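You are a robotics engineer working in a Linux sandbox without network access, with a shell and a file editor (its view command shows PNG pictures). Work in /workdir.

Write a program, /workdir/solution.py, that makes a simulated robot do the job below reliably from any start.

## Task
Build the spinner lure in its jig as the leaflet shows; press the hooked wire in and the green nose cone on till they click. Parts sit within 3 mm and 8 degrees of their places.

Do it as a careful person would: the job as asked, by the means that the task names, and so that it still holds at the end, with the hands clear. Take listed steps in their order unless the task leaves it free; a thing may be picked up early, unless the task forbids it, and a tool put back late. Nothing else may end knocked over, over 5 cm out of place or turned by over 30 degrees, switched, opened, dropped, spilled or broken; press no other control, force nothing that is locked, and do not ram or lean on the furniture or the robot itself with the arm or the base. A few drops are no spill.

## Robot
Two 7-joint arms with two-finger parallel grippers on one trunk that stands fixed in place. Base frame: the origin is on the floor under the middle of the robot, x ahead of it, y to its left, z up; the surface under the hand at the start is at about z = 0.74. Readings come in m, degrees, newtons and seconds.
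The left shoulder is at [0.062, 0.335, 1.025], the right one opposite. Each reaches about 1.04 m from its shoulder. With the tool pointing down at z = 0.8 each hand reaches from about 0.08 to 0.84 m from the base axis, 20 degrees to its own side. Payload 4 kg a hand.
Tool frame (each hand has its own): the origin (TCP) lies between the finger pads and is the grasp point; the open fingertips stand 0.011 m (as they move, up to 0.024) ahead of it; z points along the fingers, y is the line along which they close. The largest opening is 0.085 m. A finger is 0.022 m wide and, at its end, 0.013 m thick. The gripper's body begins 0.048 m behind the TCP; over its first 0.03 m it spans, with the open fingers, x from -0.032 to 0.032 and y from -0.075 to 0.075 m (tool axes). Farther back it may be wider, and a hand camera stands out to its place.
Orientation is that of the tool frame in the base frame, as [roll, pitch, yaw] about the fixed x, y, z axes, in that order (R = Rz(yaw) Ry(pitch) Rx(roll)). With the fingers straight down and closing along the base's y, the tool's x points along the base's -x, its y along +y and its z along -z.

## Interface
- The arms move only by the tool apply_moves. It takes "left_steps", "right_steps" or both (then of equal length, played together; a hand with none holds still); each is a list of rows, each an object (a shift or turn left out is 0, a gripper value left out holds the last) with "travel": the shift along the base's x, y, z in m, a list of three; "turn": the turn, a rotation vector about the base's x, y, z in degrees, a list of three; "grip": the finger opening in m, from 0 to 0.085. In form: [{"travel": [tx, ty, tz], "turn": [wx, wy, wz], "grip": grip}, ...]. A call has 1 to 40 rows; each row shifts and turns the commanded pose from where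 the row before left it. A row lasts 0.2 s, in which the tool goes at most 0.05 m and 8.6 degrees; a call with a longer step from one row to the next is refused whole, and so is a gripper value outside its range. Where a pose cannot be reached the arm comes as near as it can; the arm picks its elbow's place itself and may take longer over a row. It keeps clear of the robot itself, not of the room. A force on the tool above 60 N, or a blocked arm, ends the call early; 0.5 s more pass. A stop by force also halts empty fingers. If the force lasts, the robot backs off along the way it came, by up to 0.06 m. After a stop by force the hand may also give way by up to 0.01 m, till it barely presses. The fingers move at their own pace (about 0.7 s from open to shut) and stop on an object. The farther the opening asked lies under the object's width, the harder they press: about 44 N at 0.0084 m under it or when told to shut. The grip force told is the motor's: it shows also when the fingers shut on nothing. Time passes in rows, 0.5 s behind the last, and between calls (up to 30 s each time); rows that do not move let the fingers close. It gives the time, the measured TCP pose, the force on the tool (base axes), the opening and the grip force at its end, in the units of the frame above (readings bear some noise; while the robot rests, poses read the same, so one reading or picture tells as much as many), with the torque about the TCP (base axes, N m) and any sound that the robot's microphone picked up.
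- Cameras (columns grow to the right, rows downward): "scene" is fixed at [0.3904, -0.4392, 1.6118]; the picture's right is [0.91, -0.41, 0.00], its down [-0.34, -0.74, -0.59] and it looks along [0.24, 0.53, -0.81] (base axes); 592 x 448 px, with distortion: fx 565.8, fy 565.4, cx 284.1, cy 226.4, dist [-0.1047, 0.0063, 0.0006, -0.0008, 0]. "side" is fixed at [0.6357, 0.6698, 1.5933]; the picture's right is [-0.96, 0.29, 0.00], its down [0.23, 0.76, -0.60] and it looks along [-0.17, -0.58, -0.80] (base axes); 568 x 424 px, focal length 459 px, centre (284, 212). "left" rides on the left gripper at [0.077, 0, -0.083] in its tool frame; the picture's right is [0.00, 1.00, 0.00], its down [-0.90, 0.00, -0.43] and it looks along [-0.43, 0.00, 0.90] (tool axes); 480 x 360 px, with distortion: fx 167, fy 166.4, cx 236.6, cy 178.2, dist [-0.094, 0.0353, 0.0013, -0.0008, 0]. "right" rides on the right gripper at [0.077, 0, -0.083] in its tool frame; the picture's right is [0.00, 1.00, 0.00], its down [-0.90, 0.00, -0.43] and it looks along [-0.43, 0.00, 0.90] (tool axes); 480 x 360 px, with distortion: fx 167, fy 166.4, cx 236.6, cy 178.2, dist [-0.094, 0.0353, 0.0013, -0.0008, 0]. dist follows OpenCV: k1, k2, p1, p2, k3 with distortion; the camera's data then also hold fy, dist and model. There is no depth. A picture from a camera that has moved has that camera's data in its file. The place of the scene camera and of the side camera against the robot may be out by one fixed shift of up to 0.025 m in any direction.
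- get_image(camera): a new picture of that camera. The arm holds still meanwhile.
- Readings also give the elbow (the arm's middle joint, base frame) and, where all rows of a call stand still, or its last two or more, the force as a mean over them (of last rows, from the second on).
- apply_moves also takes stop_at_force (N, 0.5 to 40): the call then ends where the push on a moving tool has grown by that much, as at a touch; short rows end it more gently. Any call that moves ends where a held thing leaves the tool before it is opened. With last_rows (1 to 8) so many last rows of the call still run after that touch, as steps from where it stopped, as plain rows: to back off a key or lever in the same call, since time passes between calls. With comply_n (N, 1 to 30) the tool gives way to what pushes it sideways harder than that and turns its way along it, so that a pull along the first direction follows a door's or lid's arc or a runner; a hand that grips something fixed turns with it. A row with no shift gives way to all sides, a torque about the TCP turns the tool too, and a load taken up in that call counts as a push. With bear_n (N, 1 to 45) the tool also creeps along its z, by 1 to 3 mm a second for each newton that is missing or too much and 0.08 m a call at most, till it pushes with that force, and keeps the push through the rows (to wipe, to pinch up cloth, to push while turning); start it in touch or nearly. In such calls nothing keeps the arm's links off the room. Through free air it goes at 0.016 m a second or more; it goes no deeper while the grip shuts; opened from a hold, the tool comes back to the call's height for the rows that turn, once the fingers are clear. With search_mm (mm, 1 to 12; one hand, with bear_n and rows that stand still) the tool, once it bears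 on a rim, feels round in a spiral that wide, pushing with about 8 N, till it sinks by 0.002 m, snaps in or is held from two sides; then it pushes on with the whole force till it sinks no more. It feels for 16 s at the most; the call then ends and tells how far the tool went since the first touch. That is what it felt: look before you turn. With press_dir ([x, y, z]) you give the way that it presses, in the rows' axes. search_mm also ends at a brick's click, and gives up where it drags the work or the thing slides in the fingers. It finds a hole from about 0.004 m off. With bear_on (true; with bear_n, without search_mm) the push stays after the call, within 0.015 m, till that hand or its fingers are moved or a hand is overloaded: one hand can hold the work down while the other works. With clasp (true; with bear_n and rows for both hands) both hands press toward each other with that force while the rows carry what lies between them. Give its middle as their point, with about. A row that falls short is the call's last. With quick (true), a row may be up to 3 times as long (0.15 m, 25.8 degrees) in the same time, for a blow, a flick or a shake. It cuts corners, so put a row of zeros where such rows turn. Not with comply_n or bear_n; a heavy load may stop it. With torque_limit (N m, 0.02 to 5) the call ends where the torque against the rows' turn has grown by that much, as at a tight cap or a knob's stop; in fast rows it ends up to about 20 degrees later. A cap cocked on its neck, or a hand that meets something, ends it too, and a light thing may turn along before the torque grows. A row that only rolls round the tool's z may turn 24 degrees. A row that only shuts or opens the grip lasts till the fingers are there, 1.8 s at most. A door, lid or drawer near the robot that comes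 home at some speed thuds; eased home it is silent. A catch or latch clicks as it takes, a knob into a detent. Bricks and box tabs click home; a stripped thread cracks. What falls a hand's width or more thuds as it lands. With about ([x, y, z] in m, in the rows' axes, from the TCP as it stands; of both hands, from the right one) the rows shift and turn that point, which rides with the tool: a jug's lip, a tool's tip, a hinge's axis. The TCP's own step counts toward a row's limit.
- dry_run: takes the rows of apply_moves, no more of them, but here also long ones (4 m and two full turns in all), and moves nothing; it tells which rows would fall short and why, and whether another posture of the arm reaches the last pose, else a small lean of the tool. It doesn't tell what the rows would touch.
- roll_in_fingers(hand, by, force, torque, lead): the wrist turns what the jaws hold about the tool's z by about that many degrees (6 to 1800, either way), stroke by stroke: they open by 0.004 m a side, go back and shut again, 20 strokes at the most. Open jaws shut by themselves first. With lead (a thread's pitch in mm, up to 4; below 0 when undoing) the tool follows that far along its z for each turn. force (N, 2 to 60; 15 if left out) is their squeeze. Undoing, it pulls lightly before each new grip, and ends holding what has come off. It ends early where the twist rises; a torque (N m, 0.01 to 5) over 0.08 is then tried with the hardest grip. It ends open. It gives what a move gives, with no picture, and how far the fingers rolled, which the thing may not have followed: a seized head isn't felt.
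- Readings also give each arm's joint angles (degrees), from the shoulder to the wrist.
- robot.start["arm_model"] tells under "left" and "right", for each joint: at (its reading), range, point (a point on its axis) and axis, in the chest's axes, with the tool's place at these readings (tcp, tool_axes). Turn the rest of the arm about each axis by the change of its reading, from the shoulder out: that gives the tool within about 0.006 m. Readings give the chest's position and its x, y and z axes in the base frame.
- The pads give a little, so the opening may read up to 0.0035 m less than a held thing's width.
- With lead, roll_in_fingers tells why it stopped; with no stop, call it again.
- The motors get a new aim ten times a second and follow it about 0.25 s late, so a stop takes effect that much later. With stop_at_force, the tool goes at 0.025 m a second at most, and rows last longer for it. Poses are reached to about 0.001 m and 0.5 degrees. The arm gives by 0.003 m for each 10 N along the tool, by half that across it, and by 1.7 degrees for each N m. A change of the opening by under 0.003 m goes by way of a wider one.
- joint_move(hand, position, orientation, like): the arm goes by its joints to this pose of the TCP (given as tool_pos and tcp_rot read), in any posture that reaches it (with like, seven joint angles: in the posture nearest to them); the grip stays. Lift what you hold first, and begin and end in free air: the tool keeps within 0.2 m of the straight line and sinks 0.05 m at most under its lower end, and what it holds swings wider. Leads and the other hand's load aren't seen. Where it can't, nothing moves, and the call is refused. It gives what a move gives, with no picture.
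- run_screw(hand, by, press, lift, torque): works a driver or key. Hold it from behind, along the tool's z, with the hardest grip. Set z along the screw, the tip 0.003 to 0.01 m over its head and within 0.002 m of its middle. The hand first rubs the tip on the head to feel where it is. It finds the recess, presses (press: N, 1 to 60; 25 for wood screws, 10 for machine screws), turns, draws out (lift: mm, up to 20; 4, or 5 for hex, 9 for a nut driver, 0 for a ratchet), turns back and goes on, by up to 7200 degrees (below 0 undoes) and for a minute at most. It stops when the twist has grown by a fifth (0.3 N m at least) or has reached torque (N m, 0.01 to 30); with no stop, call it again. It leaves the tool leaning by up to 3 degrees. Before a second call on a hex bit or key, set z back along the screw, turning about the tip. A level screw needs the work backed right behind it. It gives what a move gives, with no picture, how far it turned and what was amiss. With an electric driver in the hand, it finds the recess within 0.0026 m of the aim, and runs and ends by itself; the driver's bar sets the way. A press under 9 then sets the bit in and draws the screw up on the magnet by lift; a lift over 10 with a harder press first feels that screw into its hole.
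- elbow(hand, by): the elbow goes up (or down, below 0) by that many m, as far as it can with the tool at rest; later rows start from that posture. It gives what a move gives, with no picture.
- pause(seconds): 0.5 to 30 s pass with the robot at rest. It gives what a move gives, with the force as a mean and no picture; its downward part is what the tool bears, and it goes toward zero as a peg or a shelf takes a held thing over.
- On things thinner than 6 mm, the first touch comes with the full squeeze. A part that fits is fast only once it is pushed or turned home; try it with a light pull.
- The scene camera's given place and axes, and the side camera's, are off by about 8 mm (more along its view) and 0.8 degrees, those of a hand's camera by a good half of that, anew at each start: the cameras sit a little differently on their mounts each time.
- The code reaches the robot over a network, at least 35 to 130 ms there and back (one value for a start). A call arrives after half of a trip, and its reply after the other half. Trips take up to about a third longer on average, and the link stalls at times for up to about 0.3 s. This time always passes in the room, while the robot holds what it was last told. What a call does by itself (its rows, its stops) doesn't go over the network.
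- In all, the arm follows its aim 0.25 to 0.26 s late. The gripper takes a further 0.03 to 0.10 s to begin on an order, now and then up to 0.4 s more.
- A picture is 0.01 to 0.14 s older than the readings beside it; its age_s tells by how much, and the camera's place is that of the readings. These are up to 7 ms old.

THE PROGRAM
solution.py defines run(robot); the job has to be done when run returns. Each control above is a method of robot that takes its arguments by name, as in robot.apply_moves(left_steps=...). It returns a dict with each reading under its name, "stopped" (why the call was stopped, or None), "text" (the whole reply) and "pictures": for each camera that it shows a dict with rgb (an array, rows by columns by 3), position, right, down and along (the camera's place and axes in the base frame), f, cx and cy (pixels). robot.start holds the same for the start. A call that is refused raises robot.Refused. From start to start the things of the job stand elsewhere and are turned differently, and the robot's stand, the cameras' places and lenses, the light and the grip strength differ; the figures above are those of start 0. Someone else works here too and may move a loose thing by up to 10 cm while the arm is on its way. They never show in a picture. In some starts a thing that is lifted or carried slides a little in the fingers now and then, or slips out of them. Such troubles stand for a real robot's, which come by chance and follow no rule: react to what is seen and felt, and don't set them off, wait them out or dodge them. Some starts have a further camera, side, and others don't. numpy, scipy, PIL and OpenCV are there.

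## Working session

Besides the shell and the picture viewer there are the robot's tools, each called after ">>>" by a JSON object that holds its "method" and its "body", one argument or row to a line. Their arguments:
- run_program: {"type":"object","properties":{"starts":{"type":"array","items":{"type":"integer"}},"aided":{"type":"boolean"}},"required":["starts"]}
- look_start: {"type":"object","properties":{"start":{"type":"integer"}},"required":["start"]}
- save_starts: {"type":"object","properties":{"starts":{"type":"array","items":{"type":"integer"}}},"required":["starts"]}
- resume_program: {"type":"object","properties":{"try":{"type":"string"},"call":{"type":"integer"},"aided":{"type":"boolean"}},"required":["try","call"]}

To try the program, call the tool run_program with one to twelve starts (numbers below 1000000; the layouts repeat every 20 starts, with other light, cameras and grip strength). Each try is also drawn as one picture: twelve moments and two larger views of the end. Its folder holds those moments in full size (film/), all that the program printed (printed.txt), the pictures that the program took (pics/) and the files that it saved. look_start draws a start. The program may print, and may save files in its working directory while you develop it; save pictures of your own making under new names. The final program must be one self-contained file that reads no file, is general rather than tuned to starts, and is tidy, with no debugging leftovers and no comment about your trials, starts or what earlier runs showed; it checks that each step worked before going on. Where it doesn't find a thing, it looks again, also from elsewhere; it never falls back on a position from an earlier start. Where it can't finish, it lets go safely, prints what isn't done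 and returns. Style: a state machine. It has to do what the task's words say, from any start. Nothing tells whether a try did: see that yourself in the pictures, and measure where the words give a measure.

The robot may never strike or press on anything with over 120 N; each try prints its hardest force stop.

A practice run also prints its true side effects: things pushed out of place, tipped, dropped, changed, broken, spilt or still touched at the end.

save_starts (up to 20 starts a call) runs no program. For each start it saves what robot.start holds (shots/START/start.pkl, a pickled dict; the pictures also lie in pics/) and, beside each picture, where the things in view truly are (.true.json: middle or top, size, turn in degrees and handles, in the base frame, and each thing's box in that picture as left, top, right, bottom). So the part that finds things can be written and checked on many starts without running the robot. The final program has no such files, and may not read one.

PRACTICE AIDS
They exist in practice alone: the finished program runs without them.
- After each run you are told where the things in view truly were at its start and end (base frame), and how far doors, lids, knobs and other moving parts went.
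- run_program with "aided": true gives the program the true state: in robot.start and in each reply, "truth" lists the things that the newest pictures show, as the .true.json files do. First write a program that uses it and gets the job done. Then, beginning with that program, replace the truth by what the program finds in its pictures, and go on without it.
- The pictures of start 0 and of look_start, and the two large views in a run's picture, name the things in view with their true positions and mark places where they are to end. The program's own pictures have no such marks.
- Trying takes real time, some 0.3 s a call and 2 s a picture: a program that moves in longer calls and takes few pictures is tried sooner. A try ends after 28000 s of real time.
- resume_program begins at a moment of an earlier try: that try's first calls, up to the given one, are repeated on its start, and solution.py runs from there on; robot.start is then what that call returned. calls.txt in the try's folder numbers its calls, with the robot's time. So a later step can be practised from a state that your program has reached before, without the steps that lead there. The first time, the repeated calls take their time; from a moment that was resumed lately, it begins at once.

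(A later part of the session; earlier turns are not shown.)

>>> {"method": "run_program", "body": {
  "starts": [246,247,248,249,250,252,253,254,255,256,257,258]
}}

```text
start 246: the program ran to its end; ended at 637 s after 408 calls; force stops 0; side effects: none; picture: runs/056_start246/film.png
truly, at the start (base frame, m): lure skirt middle [0.541, 0.057, 0.762], turned 57.0 degrees; brass lure body middle [0.399, -0.001, 0.754], turned -40.0 degrees; red bead middle [0.661, 0.22, 0.747], turned -72.0 degrees; lure propeller middle [0.569, 0.349, 0.747], turned 0.0 degrees; yellow bead middle [0.378, 0.292, 0.746], turned -53.0 degrees; hooked wire middle [0.396, 0.184, 0.749], turned 92.0 degrees; nose cone middle [0.525, 0.183, 0.763], turned 84.0 degrees; lure jig middle [0.51, -0.215, 0.766], turned -90.0 degrees; lure parts board middle [0.52, 0.145, 0.761], turned -90.0 degrees; lure leaflet middle [0.831, -0.148, 0.873], turned -109.0 degrees
truly, at the end (base frame, m): lure skirt middle [0.51, -0.202, 0.837], turned 72.0 degrees; brass lure body middle [0.51, -0.202, 0.864], turned 40.0 degrees; red bead middle [0.51, -0.202, 0.885], turned -56.0 degrees; lure propeller middle [0.51, -0.202, 0.9], turned -92.0 degrees; yellow bead middle [0.51, -0.202, 0.913], turned -9.0 degrees; hooked wire middle [0.51, -0.213, 0.843], turned -90.0 degrees; nose cone middle [0.51, -0.202, 0.935], turned 92.0 degrees; yellow beaded hook middle [0.427, -0.508, 0.756], turned -82.0 degrees; blue beaded hook middle [0.512, -0.526, 0.756], turned -96.0 degrees; yellow rig braid middle [0.44, -0.613, 0.75]; rig parts board middle [0.52, -0.625, 0.747], turned -90.0 degrees; red beaded hook middle [0.609, -0.512, 0.756], turned -76.0 degrees; yellow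 lead weight middle [0.446, -0.697, 0.757], turned -104.0 degrees; red rig braid middle [0.608, -0.619, 0.75]; lure jig middle [0.51, -0.215, 0.766], turned -90.0 degrees; lure parts board middle [0.52, 0.145, 0.761], turned -90.0 degrees
The hooked wire is in place.
The orange skirt is in place.
The brass body is in place.
The red bead is in place.
The propeller is in place.
The yellow bead is in place.
The nose cone is in place.
The lure is built.

start 247: the program ran to its end; ended at 829 s after 480 calls; force stops 0; side effects: none; picture: runs/056_start247/film.png
truly, at the start (base frame, m): lure skirt middle [0.66, 0.365, 0.753], turned -12.0 degrees; brass lure body middle [0.684, 0.184, 0.754], turned 88.0 degrees; red bead middle [0.504, 0.23, 0.756], turned 83.0 degrees; lure propeller middle [0.525, 0.052, 0.756], turned 43.0 degrees; yellow bead middle [0.488, 0.144, 0.755], turned 120.0 degrees; hooked wire middle [0.495, 0.349, 0.75], turned -174.0 degrees; nose cone middle [0.392, 0.043, 0.754], turned -1.0 degrees; lure jig middle [0.51, -0.165, 0.766], turned -90.0 degrees; lure parts board middle [0.52, 0.195, 0.761], turned -90.0 degrees
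truly, at the end (base frame, m): lure skirt middle [0.51, -0.149, 0.837], turned -14.0 degrees; brass lure body middle [0.51, -0.149, 0.864], turned 54.0 degrees; red bead middle [0.509, -0.149, 0.885], turned 102.0 degrees; lure propeller middle [0.51, -0.149, 0.9], turned -89.0 degrees; yellow bead middle [0.509, -0.148, 0.913], turned 167.0 degrees; hooked wire middle [0.51, -0.16, 0.843], turned -89.0 degrees; nose cone middle [0.51, -0.149, 0.935], turned 89.0 degrees; yellow beaded hook middle [0.427, -0.458, 0.756], turned -82.0 degrees; blue beaded hook middle [0.512, -0.475, 0.756], turned -96.0 degrees; yellow rig braid middle [0.441, -0.563, 0.75]; blue rig braid middle [0.521, -0.578, 0.75]; rig parts board middle [0.52, -0.575, 0.747], turned -90.0 degrees; red beaded hook middle [0.609, -0.462, 0.756], turned -76.0 degrees; yellow lead weight middle [0.446, -0.647, 0.757], turned -104.0 degrees; red rig braid middle [0.608, -0.569, 0.75]; lure jig middle [0.51, -0.162, 0.766], turned -89.0 degrees
Setback: the hooked wire has left the right hand.
The hooked wire is in place.
The orange skirt is in place.
The brass body is in place.
The red bead is in place.
Setback: the propeller has left the left hand.
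The propeller is in place.
The yellow bead is in place.
The nose cone is in place.
The lure is built.

start 248: the program ran to its end; ended at 728 s after 445 calls; force stops 0; side effects: none; picture: runs/056_start248/film.png
truly, at the start (base frame, m): lure skirt middle [0.34, 0.19, 0.753], turned 151.0 degrees; brass lure body middle [0.405, 0.428, 0.754], turned 18.0 degrees; red bead middle [0.616, 0.301, 0.747], turned -142.0 degrees; lure propeller middle [0.353, 0.235, 0.749], turned 14.0 degrees; yellow bead middle [0.45, 0.363, 0.755], turned 30.0 degrees; hooked wire middle [0.35, 0.143, 0.747], turned -26.0 degrees; nose cone middle [0.329, 0.378, 0.754], turned 136.0 degrees; lure jig middle [0.46, -0.115, 0.766], turned -90.0 degrees; lure parts board middle [0.47, 0.245, 0.761], turned -90.0 degrees; lure leaflet middle [0.76, -0.021, 0.873], turned -86.0 degrees
truly, at the end (base frame, m): lure skirt middle [0.46, -0.101, 0.837], turned -135.0 degrees; brass lure body middle [0.461, -0.102, 0.864], turned 16.0 degrees; red bead middle [0.461, -0.102, 0.885], turned -157.0 degrees; lure propeller middle [0.46, -0.102, 0.9], turned 88.0 degrees; yellow bead middle [0.461, -0.102, 0.913], turned 31.0 degrees; hooked wire middle [0.46, -0.113, 0.843], turned -90.0 degrees; nose cone middle [0.46, -0.102, 0.935], turned -89.0 degrees; yellow beaded hook middle [0.377, -0.408, 0.756], turned -82.0 degrees; blue beaded hook middle [0.462, -0.425, 0.756], turned -96.0 degrees; yellow rig braid middle [0.391, -0.513, 0.75]; red beaded hook middle [0.559, -0.412, 0.756], turned -76.0 degrees; rig parts board middle [0.47, -0.525, 0.747], turned -90.0 degrees; yellow lead weight middle [0.396, -0.597, 0.757], turned -104.0 degrees;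 red rig braid middle [0.558, -0.519, 0.75]; lure jig middle [0.46, -0.115, 0.766], turned -90.0 degrees; lure parts board middle [0.47, 0.245, 0.761], turned -90.0 degrees
The hooked wire is in place.
The orange skirt is in place.
The brass body is in place.
The red bead is in place.
The propeller is in place.
The yellow bead is in place.
The nose cone is in place.
The lure is built.

start 249: the program ran to its end; ended at 848 s after 513 calls; force stops 0; side effects: none; picture: runs/056_start249/film.png
truly, at the start (base frame, m): lure skirt middle [0.299, -0.059, 0.758], turned -157.0 degrees; brass lure body middle [0.294, 0.087, 0.754], turned -107.0 degrees; red bead middle [0.391, 0.061, 0.756], turned -81.0 degrees; lure propeller middle [0.41, 0.213, 0.749], turned -102.0 degrees; yellow bead middle [0.552, 0.088, 0.746], turned -175.0 degrees; hooked wire middle [0.334, 0.235, 0.745], turned 171.0 degrees; nose cone middle [0.469, 0.241, 0.754], turned 158.0 degrees; lure jig middle [0.41, -0.315, 0.766], turned -90.0 degrees; lure leaflet middle [0.77, -0.14, 0.873], turned -90.0 degrees; lure parts board middle [0.42, 0.045, 0.761], turned -90.0 degrees
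truly, at the end (base frame, m): lure skirt middle [0.41, -0.302, 0.837], turned -73.0 degrees; brass lure body middle [0.409, -0.302, 0.864], turned -42.0 degrees; red bead middle [0.41, -0.302, 0.885], turned -37.0 degrees; lure propeller middle [0.41, -0.302, 0.9], turned 88.0 degrees; yellow bead middle [0.41, -0.302, 0.913], turned -115.0 degrees; hooked wire middle [0.41, -0.313, 0.843], turned -89.0 degrees; nose cone middle [0.41, -0.302, 0.935], turned -90.0 degrees; blue beaded hook middle [0.413, -0.626, 0.756], turned -96.0 degrees; yellow beaded hook middle [0.327, -0.608, 0.756], turned -82.0 degrees; red beaded hook middle [0.509, -0.612, 0.756], turned -76.0 degrees; yellow rig braid middle [0.341, -0.713, 0.75]; blue rig braid middle [0.421, -0.728, 0.75]; rig parts board middle [0.42, -0.725, 0.747], turned -90.0 degrees; red rig braid middle [0.508, -0.719, 0.75]; yellow lead weight middle [0.346, -0.797, 0.757], turned -104.0 degrees; lure jig middle [0.41, -0.315, 0.766], turned -90.0 degrees
The hooked wire is in place.
The orange skirt is in place.
The brass body is in place.
The red bead is in place.
Setback: the left arm was stopped: stopped (left hand): the held thing left the tool; the commanded pose is now the measured one.
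The propeller is in place.
The yellow bead is in place.
The nose cone is in place.
The lure is built.

start 250: the program ran to its end; ended at 798 s after 498 calls; force stops 0; side effects: none; picture: runs/056_start250/film.png
truly, at the start (base frame, m): lure skirt middle [0.663, 0.026, 0.753], turned -14.0 degrees; brass lure body middle [0.521, 0.086, 0.763], turned -129.0 degrees; red bead middle [0.368, 0.216, 0.747], turned 113.0 degrees; lure propeller middle [0.47, 0.125, 0.756], turned -8.0 degrees; yellow bead middle [0.623, 0.046, 0.755], turned -93.0 degrees; hooked wire middle [0.676, 0.301, 0.746], turned -34.0 degrees; nose cone middle [0.667, 0.174, 0.754], turned -54.0 degrees; lure parts board middle [0.52, 0.145, 0.761], turned -90.0 degrees; lure jig middle [0.51, -0.215, 0.766], turned -90.0 degrees
truly, at the end (base frame, m): lure skirt middle [0.51, -0.202, 0.837], turned -103.0 degrees; brass lure body middle [0.51, -0.202, 0.864], turned -105.0 degrees; red bead middle [0.51, -0.202, 0.885], turned 158.0 degrees; lure propeller middle [0.51, -0.202, 0.9], turned 92.0 degrees; yellow bead middle [0.511, -0.202, 0.913], turned -94.0 degrees; hooked wire middle [0.51, -0.213, 0.843], turned -90.0 degrees; nose cone middle [0.51, -0.202, 0.935], turned 88.0 degrees; yellow beaded hook middle [0.427, -0.508, 0.756], turned -82.0 degrees; blue beaded hook middle [0.512, -0.525, 0.756], turned -96.0 degrees; yellow rig braid middle [0.441, -0.613, 0.75]; rig parts board middle [0.52, -0.625, 0.747], turned -90.0 degrees; red beaded hook middle [0.609, -0.512, 0.756], turned -76.0 degrees; yellow lead weight middle [0.446, -0.697, 0.757], turned -104.0 degrees; red rig braid middle [0.608, -0.619, 0.75]; lure jig middle [0.51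, -0.215, 0.766], turned -90.0 degrees; lure parts board middle [0.52, 0.145, 0.761], turned -90.0 degrees
The hooked wire is in place.
The orange skirt is in place.
The brass body is in place.
The red bead is in place.
The propeller is in place.
The yellow bead is in place.
Setback: the left arm was stopped: stopped (left hand): the held thing left the tool; the commanded pose is now the measured one.
The nose cone is in place.
The lure is built.

start 252: the program ran to its end; ended at 751 s after 429 calls; force stops 0; side effects: none; picture: runs/056_start252/film.png
truly, at the start (base frame, m): lure skirt middle [0.392, 0.151, 0.762], turned 139.0 degrees; brass lure body middle [0.502, -0.063, 0.754], turned -162.0 degrees; red bead middle [0.424, -0.057, 0.756], turned 144.0 degrees; lure propeller middle [0.435, 0.273, 0.747], turned 164.0 degrees; yellow bead middle [0.506, 0.236, 0.746], turned 113.0 degrees; hooked wire middle [0.277, 0.207, 0.75], turned -100.0 degrees; nose cone middle [0.5, 0.028, 0.754], turned -94.0 degrees; lure leaflet middle [0.705, -0.032, 0.873], turned -76.0 degrees; lure jig middle [0.36, -0.265, 0.766], turned -90.0 degrees; lure parts board middle [0.356, 0.07, 0.761], turned -92.0 degrees
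truly, at the end (base frame, m): lure skirt middle [0.361, -0.252, 0.837], turned 173.0 degrees; brass lure body middle [0.361, -0.252, 0.864], turned -136.0 degrees; red bead middle [0.361, -0.252, 0.885], turned 164.0 degrees; lure propeller middle [0.361, -0.252, 0.9], turned -87.0 degrees; yellow bead middle [0.361, -0.252, 0.913], turned 113.0 degrees; hooked wire middle [0.36, -0.263, 0.843], turned -91.0 degrees; nose cone middle [0.361, -0.252, 0.935], turned -86.0 degrees; blue beaded hook middle [0.363, -0.576, 0.756], turned -96.0 degrees; red beaded hook middle [0.459, -0.562, 0.756], turned -76.0 degrees; yellow beaded hook middle [0.277, -0.558, 0.756], turned -82.0 degrees; blue rig braid middle [0.371, -0.678, 0.75]; rig parts board middle [0.37, -0.675, 0.747], turned -90.0 degrees; yellow rig braid middle [0.291, -0.663, 0.75]; red rig braid middle [0.458, -0.669, 0.75]; yellow lead weight middle [0.296, -0.747, 0.757], turned -104.0 degrees; lure jig middle [0.36, -0.265, 0.766], turned -90.0 degrees
The hooked wire is in place.
Setback: the orange skirt no longer lies where it was seen.
The orange skirt is in place.
The brass body is in place.
The red bead is in place.
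The propeller is in place.
The yellow bead is in place.
The nose cone is in place.
The lure is built.

start 253: the program ran to its end; ended at 767 s after 434 calls; force stops 0; side effects: none; picture: runs/056_start253/film.png
truly, at the start (base frame, m): lure skirt middle [0.389, 0.264, 0.762], turned -14.0 degrees; brass lure body middle [0.464, 0.176, 0.763], turned 57.0 degrees; red bead middle [0.444, 0.256, 0.756], turned 89.0 degrees; lure propeller middle [0.362, 0.161, 0.756], turned 161.0 degrees; yellow bead middle [0.225, 0.196, 0.746], turned -150.0 degrees; hooked wire middle [0.537, 0.058, 0.743], turned 0.0 degrees; nose cone middle [0.458, 0.386, 0.754], turned 16.0 degrees; lure parts board middle [0.37, 0.195, 0.761], turned -90.0 degrees; lure jig middle [0.36, -0.165, 0.766], turned -90.0 degrees; lure leaflet middle [0.729, -0.065, 0.873], turned -84.0 degrees
truly, at the end (base frame, m): lure skirt middle [0.36, -0.152, 0.837], turned 41.0 degrees; brass lure body middle [0.36, -0.152, 0.864], turned 74.0 degrees; red bead middle [0.36, -0.152, 0.885], turned -106.0 degrees; lure propeller middle [0.36, -0.152, 0.9], turned -90.0 degrees; yellow bead middle [0.36, -0.152, 0.913], turned -45.0 degrees; hooked wire middle [0.36, -0.163, 0.843], turned -89.0 degrees; nose cone middle [0.36, -0.152, 0.935], turned 91.0 degrees; blue beaded hook middle [0.362, -0.476, 0.756], turned -96.0 degrees; red beaded hook middle [0.459, -0.462, 0.756], turned -76.0 degrees; yellow beaded hook middle [0.277, -0.458, 0.756], turned -82.0 degrees; blue rig braid middle [0.37, -0.578, 0.75]; rig parts board middle [0.37, -0.575, 0.747], turned -90.0 degrees; yellow rig braid middle [0.29, -0.563, 0.75]; red rig braid middle [0.458, -0.569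, 0.75]; yellow lead weight middle [0.296, -0.647, 0.757], turned -104.0 degrees; lure jig middle [0.36, -0.165, 0.766], turned -90.0 degrees
The hooked wire is in place.
Setback: the orange skirt no longer lies where it was seen.
The orange skirt is in place.
The brass body is in place.
The red bead is in place.
The propeller is in place.
The yellow bead is in place.
The nose cone is in place.
The lure is built.

start 254: the program ran to its end; ended at 725 s after 431 calls; force stops 0; side effects: none; picture: runs/056_start254/film.png
truly, at the start (base frame, m): lure skirt middle [0.267, 0.228, 0.753], turned -77.0 degrees; brass lure body middle [0.373, 0.29, 0.754], turned -34.0 degrees; red bead middle [0.608, 0.212, 0.747], turned 85.0 degrees; lure propeller middle [0.383, -0.073, 0.749], turned 73.0 degrees; yellow bead middle [0.496, -0.083, 0.746], turned 18.0 degrees; hooked wire middle [0.282, 0.083, 0.747], turned 99.0 degrees; nose cone middle [0.497, 0.253, 0.763], turned -157.0 degrees; lure leaflet middle [0.684, -0.051, 0.873], turned -90.0 degrees; lure jig middle [0.41, -0.265, 0.766], turned -90.0 degrees; lure parts board middle [0.42, 0.095, 0.761], turned -90.0 degrees
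truly, at the end (base frame, m): lure skirt middle [0.411, -0.251, 0.837], turned 16.0 degrees; brass lure body middle [0.411, -0.251, 0.864], turned -5.0 degrees; red bead middle [0.411, -0.251, 0.885], turned 77.0 degrees; lure propeller middle [0.411, -0.251, 0.9], turned 92.0 degrees; yellow bead middle [0.411, -0.251, 0.913], turned 33.0 degrees; hooked wire middle [0.411, -0.262, 0.843], turned -90.0 degrees; nose cone middle [0.411, -0.251, 0.935], turned -87.0 degrees; blue beaded hook middle [0.413, -0.576, 0.756], turned -96.0 degrees; yellow beaded hook middle [0.327, -0.558, 0.756], turned -82.0 degrees; red beaded hook middle [0.509, -0.562, 0.756], turned -76.0 degrees; yellow rig braid middle [0.341, -0.663, 0.75]; blue rig braid middle [0.421, -0.678, 0.75]; rig parts board middle [0.42, -0.675, 0.747], turned -90.0 degrees; yellow lead weight middle [0.346, -0.747, 0.757], turned -104.0 degrees; lure jig middle [0.411, -0.264, 0.766], turned -90.0 degrees; lure parts board middle [0.42, 0.095, 0.761], turned -90.0 degrees
The hooked wire is in place.
The orange skirt is in place.
The brass body is in place.
The red bead is in place.
The propeller is in place.
The yellow bead is in place.
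The nose cone is in place.
The lure is built.

start 255: the program ran to its end; ended at 891 s after 538 calls; force stops 0; side effects: none; picture: runs/056_start255/film.png
truly, at the start (base frame, m): lure skirt middle [0.504, -0.063, 0.753], turned 113.0 degrees; brass lure body middle [0.415, 0.037, 0.763], turned -32.0 degrees; red bead middle [0.276, 0.08, 0.756], turned -148.0 degrees; lure propeller middle [0.477, 0.123, 0.747], turned 55.0 degrees; yellow bead middle [0.23, 0.24, 0.755], turned -81.0 degrees; hooked wire middle [0.432, 0.279, 0.747], turned -38.0 degrees; nose cone middle [0.487, 0.045, 0.754], turned 42.0 degrees; lure leaflet middle [0.648, -0.096, 0.873], turned -88.0 degrees; lure jig middle [0.36, -0.265, 0.766], turned -90.0 degrees; lure parts board middle [0.33, 0.105, 0.761], turned -90.0 degrees
truly, at the end (base frame, m): lure skirt middle [0.36, -0.252, 0.837], turned 49.0 degrees; brass lure body middle [0.36, -0.252, 0.864], turned -15.0 degrees; red bead middle [0.361, -0.252, 0.885], turned -72.0 degrees; lure propeller middle [0.36, -0.252, 0.9], turned 91.0 degrees; yellow bead middle [0.36, -0.252, 0.913], turned 88.0 degrees; hooked wire middle [0.36, -0.263, 0.843], turned -90.0 degrees; nose cone middle [0.36, -0.252, 0.935], turned -88.0 degrees; blue beaded hook middle [0.363, -0.576, 0.756], turned -96.0 degrees; red beaded hook middle [0.459, -0.562, 0.756], turned -76.0 degrees; yellow beaded hook middle [0.277, -0.558, 0.756], turned -82.0 degrees; blue rig braid middle [0.371, -0.678, 0.75]; rig parts board middle [0.37, -0.675, 0.747], turned -90.0 degrees; yellow rig braid middle [0.291, -0.663, 0.75]; red rig braid middle [0.458, -0.669, 0.75]; yellow lead weight middle [0.296, -0.747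, 0.757], turned -104.0 degrees; lure jig middle [0.36, -0.265, 0.766], turned -90.0 degrees
The hooked wire is in place.
The orange skirt is in place.
The brass body is in place.
The red bead is in place.
The propeller is in place.
Setback: the yellow bead has left the left hand.
The yellow bead is in place.
Setback: the left arm was stopped: stopped (left hand): the held thing left the tool; the commanded pose is now the measured one.
The nose cone is in place.
The lure is built.

start 256: the program ran to its end; ended at 881 s after 518 calls; force stops 0; side effects: none; picture: runs/056_start256/film.png
truly, at the start (base frame, m): lure skirt middle [0.226, 0.252, 0.753], turned -114.0 degrees; brass lure body middle [0.51, 0.001, 0.754], turned 39.0 degrees; red bead middle [0.274, 0.326, 0.747], turned 94.0 degrees; lure propeller middle [0.52, 0.059, 0.747], turned 76.0 degrees; yellow bead middle [0.349, 0.033, 0.755], turned -65.0 degrees; hooked wire middle [0.252, 0.052, 0.75], turned 105.0 degrees; nose cone middle [0.383, 0.008, 0.763], turned -135.0 degrees; lure jig middle [0.36, -0.215, 0.766], turned -90.0 degrees; red beaded hook middle [0.459, -0.512, 0.756], turned -76.0 degrees; blue beaded hook middle [0.362, -0.526, 0.756], turned -96.0 degrees; lure parts board middle [0.37, 0.145, 0.761], turned -90.0 degrees; red rig braid middle [0.458, -0.619, 0.75]; yellow beaded hook middle [0.277, -0.508, 0.756], turned -82.0 degrees; lure leaflet middle [0.698, 0.081, 0.873], turned -75.0 degrees; rig parts board middle [0.37, -0.625, 0.747], turned -90.0 degrees; blue rig braid middle [0.37, -0.628, 0.75]
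truly, at the end (base frame, m): lure skirt middle [0.36, -0.202, 0.837], turned -14.0 degrees; brass lure body middle [0.36, -0.202, 0.864], turned 45.0 degrees; red bead middle [0.361, -0.202, 0.885], turned -132.0 degrees; lure propeller middle [0.361, -0.202, 0.9], turned 94.0 degrees; yellow bead middle [0.36, -0.202, 0.913], turned -16.0 degrees; hooked wire middle [0.36, -0.213, 0.843], turned -91.0 degrees; nose cone middle [0.36, -0.202, 0.935], turned -87.0 degrees; blue beaded hook middle [0.362, -0.526, 0.756], turned -96.0 degrees; red beaded hook middle [0.459, -0.512, 0.756], turned -76.0 degrees; yellow beaded hook middle [0.277, -0.508, 0.756], turned -82.0 degrees; blue rig braid middle [0.37, -0.628, 0.75]; rig parts board middle [0.37, -0.625, 0.747], turned -90.0 degrees; red rig braid middle [0.458, -0.619, 0.75]; yellow rig braid middle [0.29, -0.613, 0.75]; yellow lead weight middle [0.296, -0.697, 0.757], turned -104.0 degrees; lure jig middle [0.36, -0.215, 0.766], turned -90.0 degrees
The hooked wire is in place.
Setback: the orange skirt no longer lies where it was seen.
The orange skirt is in place.
Setback: the left arm was stopped: stopped (left hand): the held thing left the tool; the commanded pose is now the measured one.
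The brass body is in place.
The red bead is in place.
The propeller is in place.
The yellow bead is in place.
The nose cone is in place.
The lure is built.

start 257: the program ran to its end; ended at 636 s after 405 calls; force stops 0; side effects: none; picture: runs/056_start257/film.png
truly, at the start (base frame, m): lure skirt middle [0.661, 0.038, 0.762], turned -82.0 degrees; brass lure body middle [0.409, -0.104, 0.754], turned 129.0 degrees; red bead middle [0.481, -0.026, 0.756], turned -138.0 degrees; lure propeller middle [0.362, 0.057, 0.747], turned 163.0 degrees; yellow bead middle [0.595, 0.251, 0.746], turned -179.0 degrees; hooked wire middle [0.464, 0.042, 0.75], turned -59.0 degrees; nose cone middle [0.652, 0.092, 0.763], turned -112.0 degrees; lure parts board middle [0.552, 0.057, 0.761], turned -84.0 degrees; lure jig middle [0.51, -0.315, 0.766], turned -90.0 degrees
truly, at the end (base frame, m): lure skirt middle [0.51, -0.301, 0.837], turned -80.0 degrees; brass lure body middle [0.511, -0.301, 0.864], turned 170.0 degrees; red bead middle [0.511, -0.301, 0.885], turned -108.0 degrees; lure propeller middle [0.511, -0.302, 0.9], turned -92.0 degrees; yellow bead middle [0.511, -0.301, 0.913], turned -164.0 degrees; hooked wire middle [0.51, -0.312, 0.843], turned -89.0 degrees; nose cone middle [0.51, -0.301, 0.935], turned -90.0 degrees; yellow beaded hook middle [0.427, -0.608, 0.756], turned -82.0 degrees; blue beaded hook middle [0.513, -0.625, 0.756], turned -96.0 degrees; yellow rig braid middle [0.441, -0.713, 0.75]; blue rig braid middle [0.521, -0.728, 0.75]; rig parts board middle [0.52, -0.725, 0.747], turned -90.0 degrees; red beaded hook middle [0.609, -0.612, 0.756], turned -76.0 degrees; yellow lead weight middle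 [0.446, -0.797, 0.757], turned -104.0 degrees; red rig braid middle [0.608, -0.719, 0.75]; lure jig middle [0.51, -0.314, 0.766], turned -90.0 degrees
The hooked wire is in place.
The orange skirt is in place.
The brass body is in place.
The red bead is in place.
The propeller is in place.
The yellow bead is in place.
The nose cone is in place.
The lure is built.

start 258: the program ran to its end; ended at 741 s after 447 calls; force stops 0; side effects: none; picture: runs/056_start258/film.png
truly, at the start (base frame, m): lure skirt middle [0.449, -0.081, 0.762], turned 48.0 degrees; brass lure body middle [0.553, -0.156, 0.754], turned 135.0 degrees; red bead middle [0.588, -0.104, 0.749], turned 80.0 degrees; lure propeller middle [0.562, 0.196, 0.756], turned 152.0 degrees; yellow bead middle [0.498, 0.006, 0.755], turned -82.0 degrees; hooked wire middle [0.647, 0.158, 0.743], turned 164.0 degrees; nose cone middle [0.499, 0.09, 0.763], turned 146.0 degrees; lure parts board middle [0.459, 0.038, 0.761], turned -90.0 degrees; lure jig middle [0.51, -0.315, 0.766], turned -90.0 degrees; lure leaflet middle [0.782, -0.276, 0.873], turned -107.0 degrees
truly, at the end (base frame, m): lure skirt middle [0.511, -0.302, 0.837], turned 77.0 degrees; brass lure body middle [0.511, -0.302, 0.864], turned 151.0 degrees; red bead middle [0.511, -0.302, 0.885], turned 145.0 degrees; lure propeller middle [0.511, -0.302, 0.9], turned 90.0 degrees; yellow bead middle [0.511, -0.302, 0.913], turned -51.0 degrees; hooked wire middle [0.511, -0.313, 0.843], turned -91.0 degrees; nose cone middle [0.511, -0.302, 0.935], turned 94.0 degrees; yellow beaded hook middle [0.427, -0.608, 0.756], turned -82.0 degrees; blue beaded hook middle [0.513, -0.625, 0.756], turned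 -96.0 degrees; yellow rig braid middle [0.441, -0.713, 0.75]; blue rig braid middle [0.521, -0.728, 0.75]; rig parts board middle [0.52, -0.725, 0.747], turned -90.0 degrees; red beaded hook middle [0.609, -0.612, 0.756], turned -76.0 degrees; yellow lead weight middle [0.446, -0.797, 0.757], turned -104.0 degrees; lure parts board middle [0.459, 0.038, 0.761], turned -90.0 degrees; red rig braid middle [0.608, -0.719, 0.75]
The hooked wire is in place.
The orange skirt is in place.
The brass body is in place.
The red bead is in place.
The propeller is in place.
The yellow bead is in place.
The nose cone is in place.
The lure is built.
```

View /workdir/runs/056_start247/film.png

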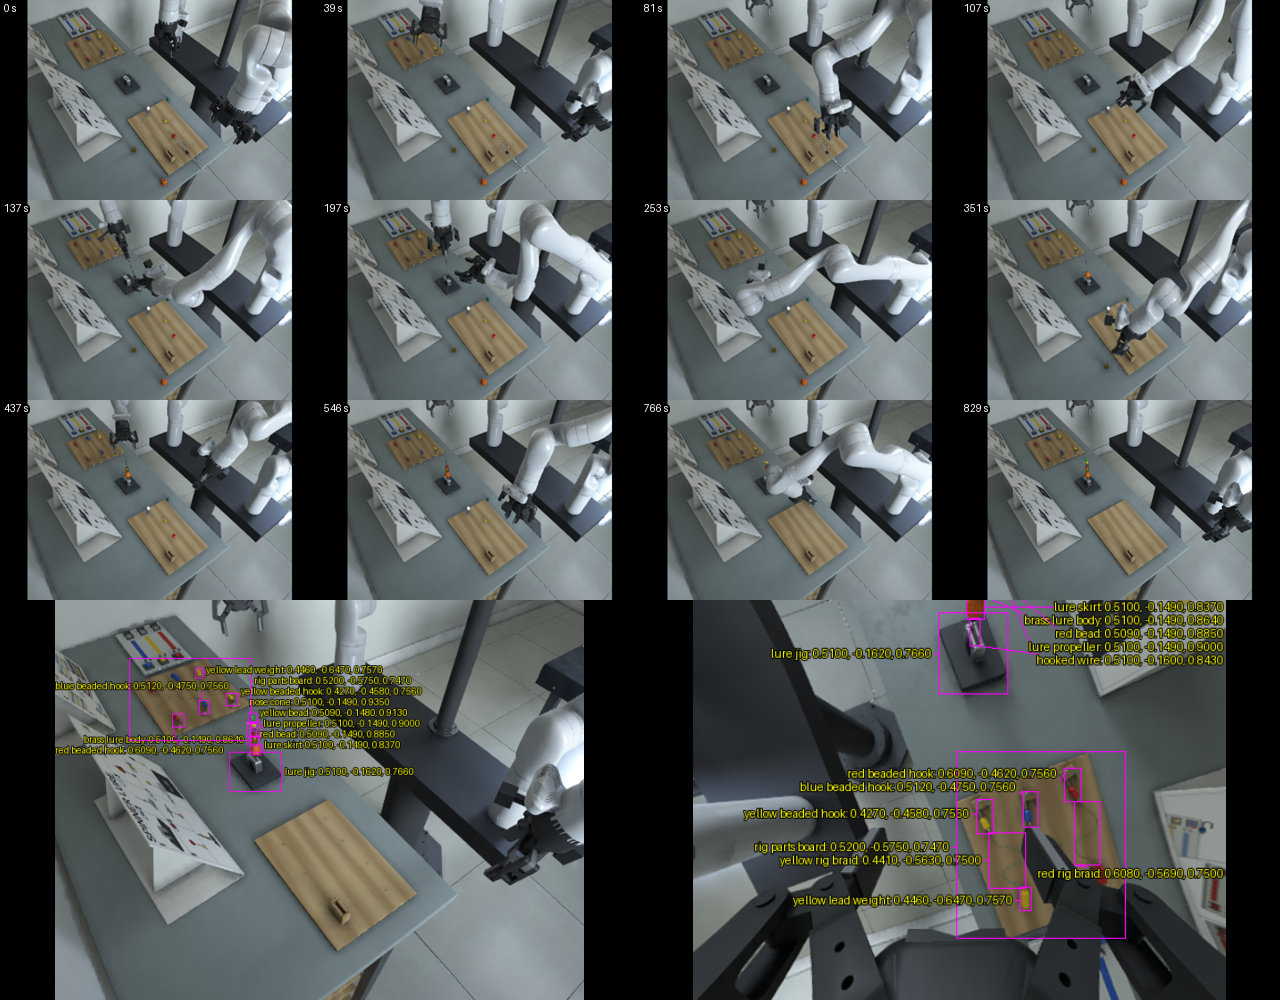

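```bash
cd /workdir; sed -n 60,150p runs/056_start247/calls.txt | cut -c1-110 | awk 'NR%1==0' | tail -75; for d in runs/05[456]_start*; do n=$(grep -c -E "left the tool|has left the" $d/printed.txt); m=$(grep -c "no proper hold" $d/printed.txt); k=$(grep -c "met something" $d/printed.txt); echo "${d##*start}:$n/$m/$k"; done | tr '\n' ' '; cmp solution.py runs/056_start247/solution.py && echo same
```

```text
76 154.3 s apply_moves
77 155.6 s apply_moves
78 162.5 s joint_move
79 162.6 s get_image
80 165.9 s joint_move
81 167.8 s joint_move
82 169.5 s joint_move
83 171.7 s joint_move
84 174.1 s joint_move
85 174.2 s get_image
86 174.3 s get_image
87 175.7 s apply_moves
88 176.5 s apply_moves
89 177.3 s apply_moves
90 178.1 s apply_moves
91 181.4 s apply_moves
92 184.6 s apply_moves
93 186.6 s apply_moves
94 187.4 s apply_moves
95 188.2 s apply_moves
96 189.1 s apply_moves
97 189.9 s apply_moves
98 192.6 s joint_move
99 194.5 s joint_move
100 196.9 s joint_move
101 199.8 s joint_move
102 199.9 s get_image
103 203.4 s joint_move
104 205.8 s joint_move
105 207.8 s joint_move
106 209.8 s joint_move
107 209.9 s get_image
108 210.1 s get_image
109 211.1 s apply_moves
110 215.2 s joint_move
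111 226.3 s joint_move
112 227.8 s joint_move
113 230.8 s joint_move
114 232.9 s joint_move
115 235.4 s joint_move
116 239.7 s joint_move
117 240.9 s joint_move
118 241.0 s get_image
119 243.8 s joint_move
120 246.0 s joint_move
121 248.4 s joint_move
122 251.3 s joint_move
123 251.4 s get_image
124 253.4 s joint_move
125 261.5 s joint_move
126 262.6 s joint_move
127 262.7 s get_image
128 264.8 s joint_move
129 266.3 s joint_move
130 266.4 s get_image
131 268.0 s apply_moves
132 273.1 s joint_move
133 276.1 s joint_move
134 278.9 s joint_move
135 280.4 s joint_move
136 280.5 s get_image
137 283.0 s apply_moves
138 283.8 s apply_moves
139 284.6 s apply_moves
140 285.5 s apply_moves
141 286.3 s apply_moves
142 287.9 s apply_moves
143 289.1 s apply_moves
144 290.9 s apply_moves
145 292.8 s apply_moves
146 293.9 s apply_moves
147 296.1 s joint_move
148 297.9 s joint_move
149 300.1 s joint_move
150 301.2 s joint_move
222:1/0/0 223:0/0/0 224:1/1/1 226:0/0/0 227:0/0/0 228:0/0/0 229:0/1/0 230:0/1/0 232:0/0/0 233:0/0/0 234:2/0/0 251:2/0/0 235:1/0/0 236:0/0/0 237:0/1/0 238:4/0/0 239:0/0/0 240:3/0/0 241:0/0/0 242:0/0/0 243:0/0/0 244:0/1/1 245:0/0/0 271:1/0/0 246:0/0/0 247:2/0/0 248:0/0/0 249:1/0/0 250:1/0/0 252:0/0/0 253:0/0/0 254:0/0/0 255:2/0/0 256:1/0/0 257:0/0/0 258:0/0/0 same
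```

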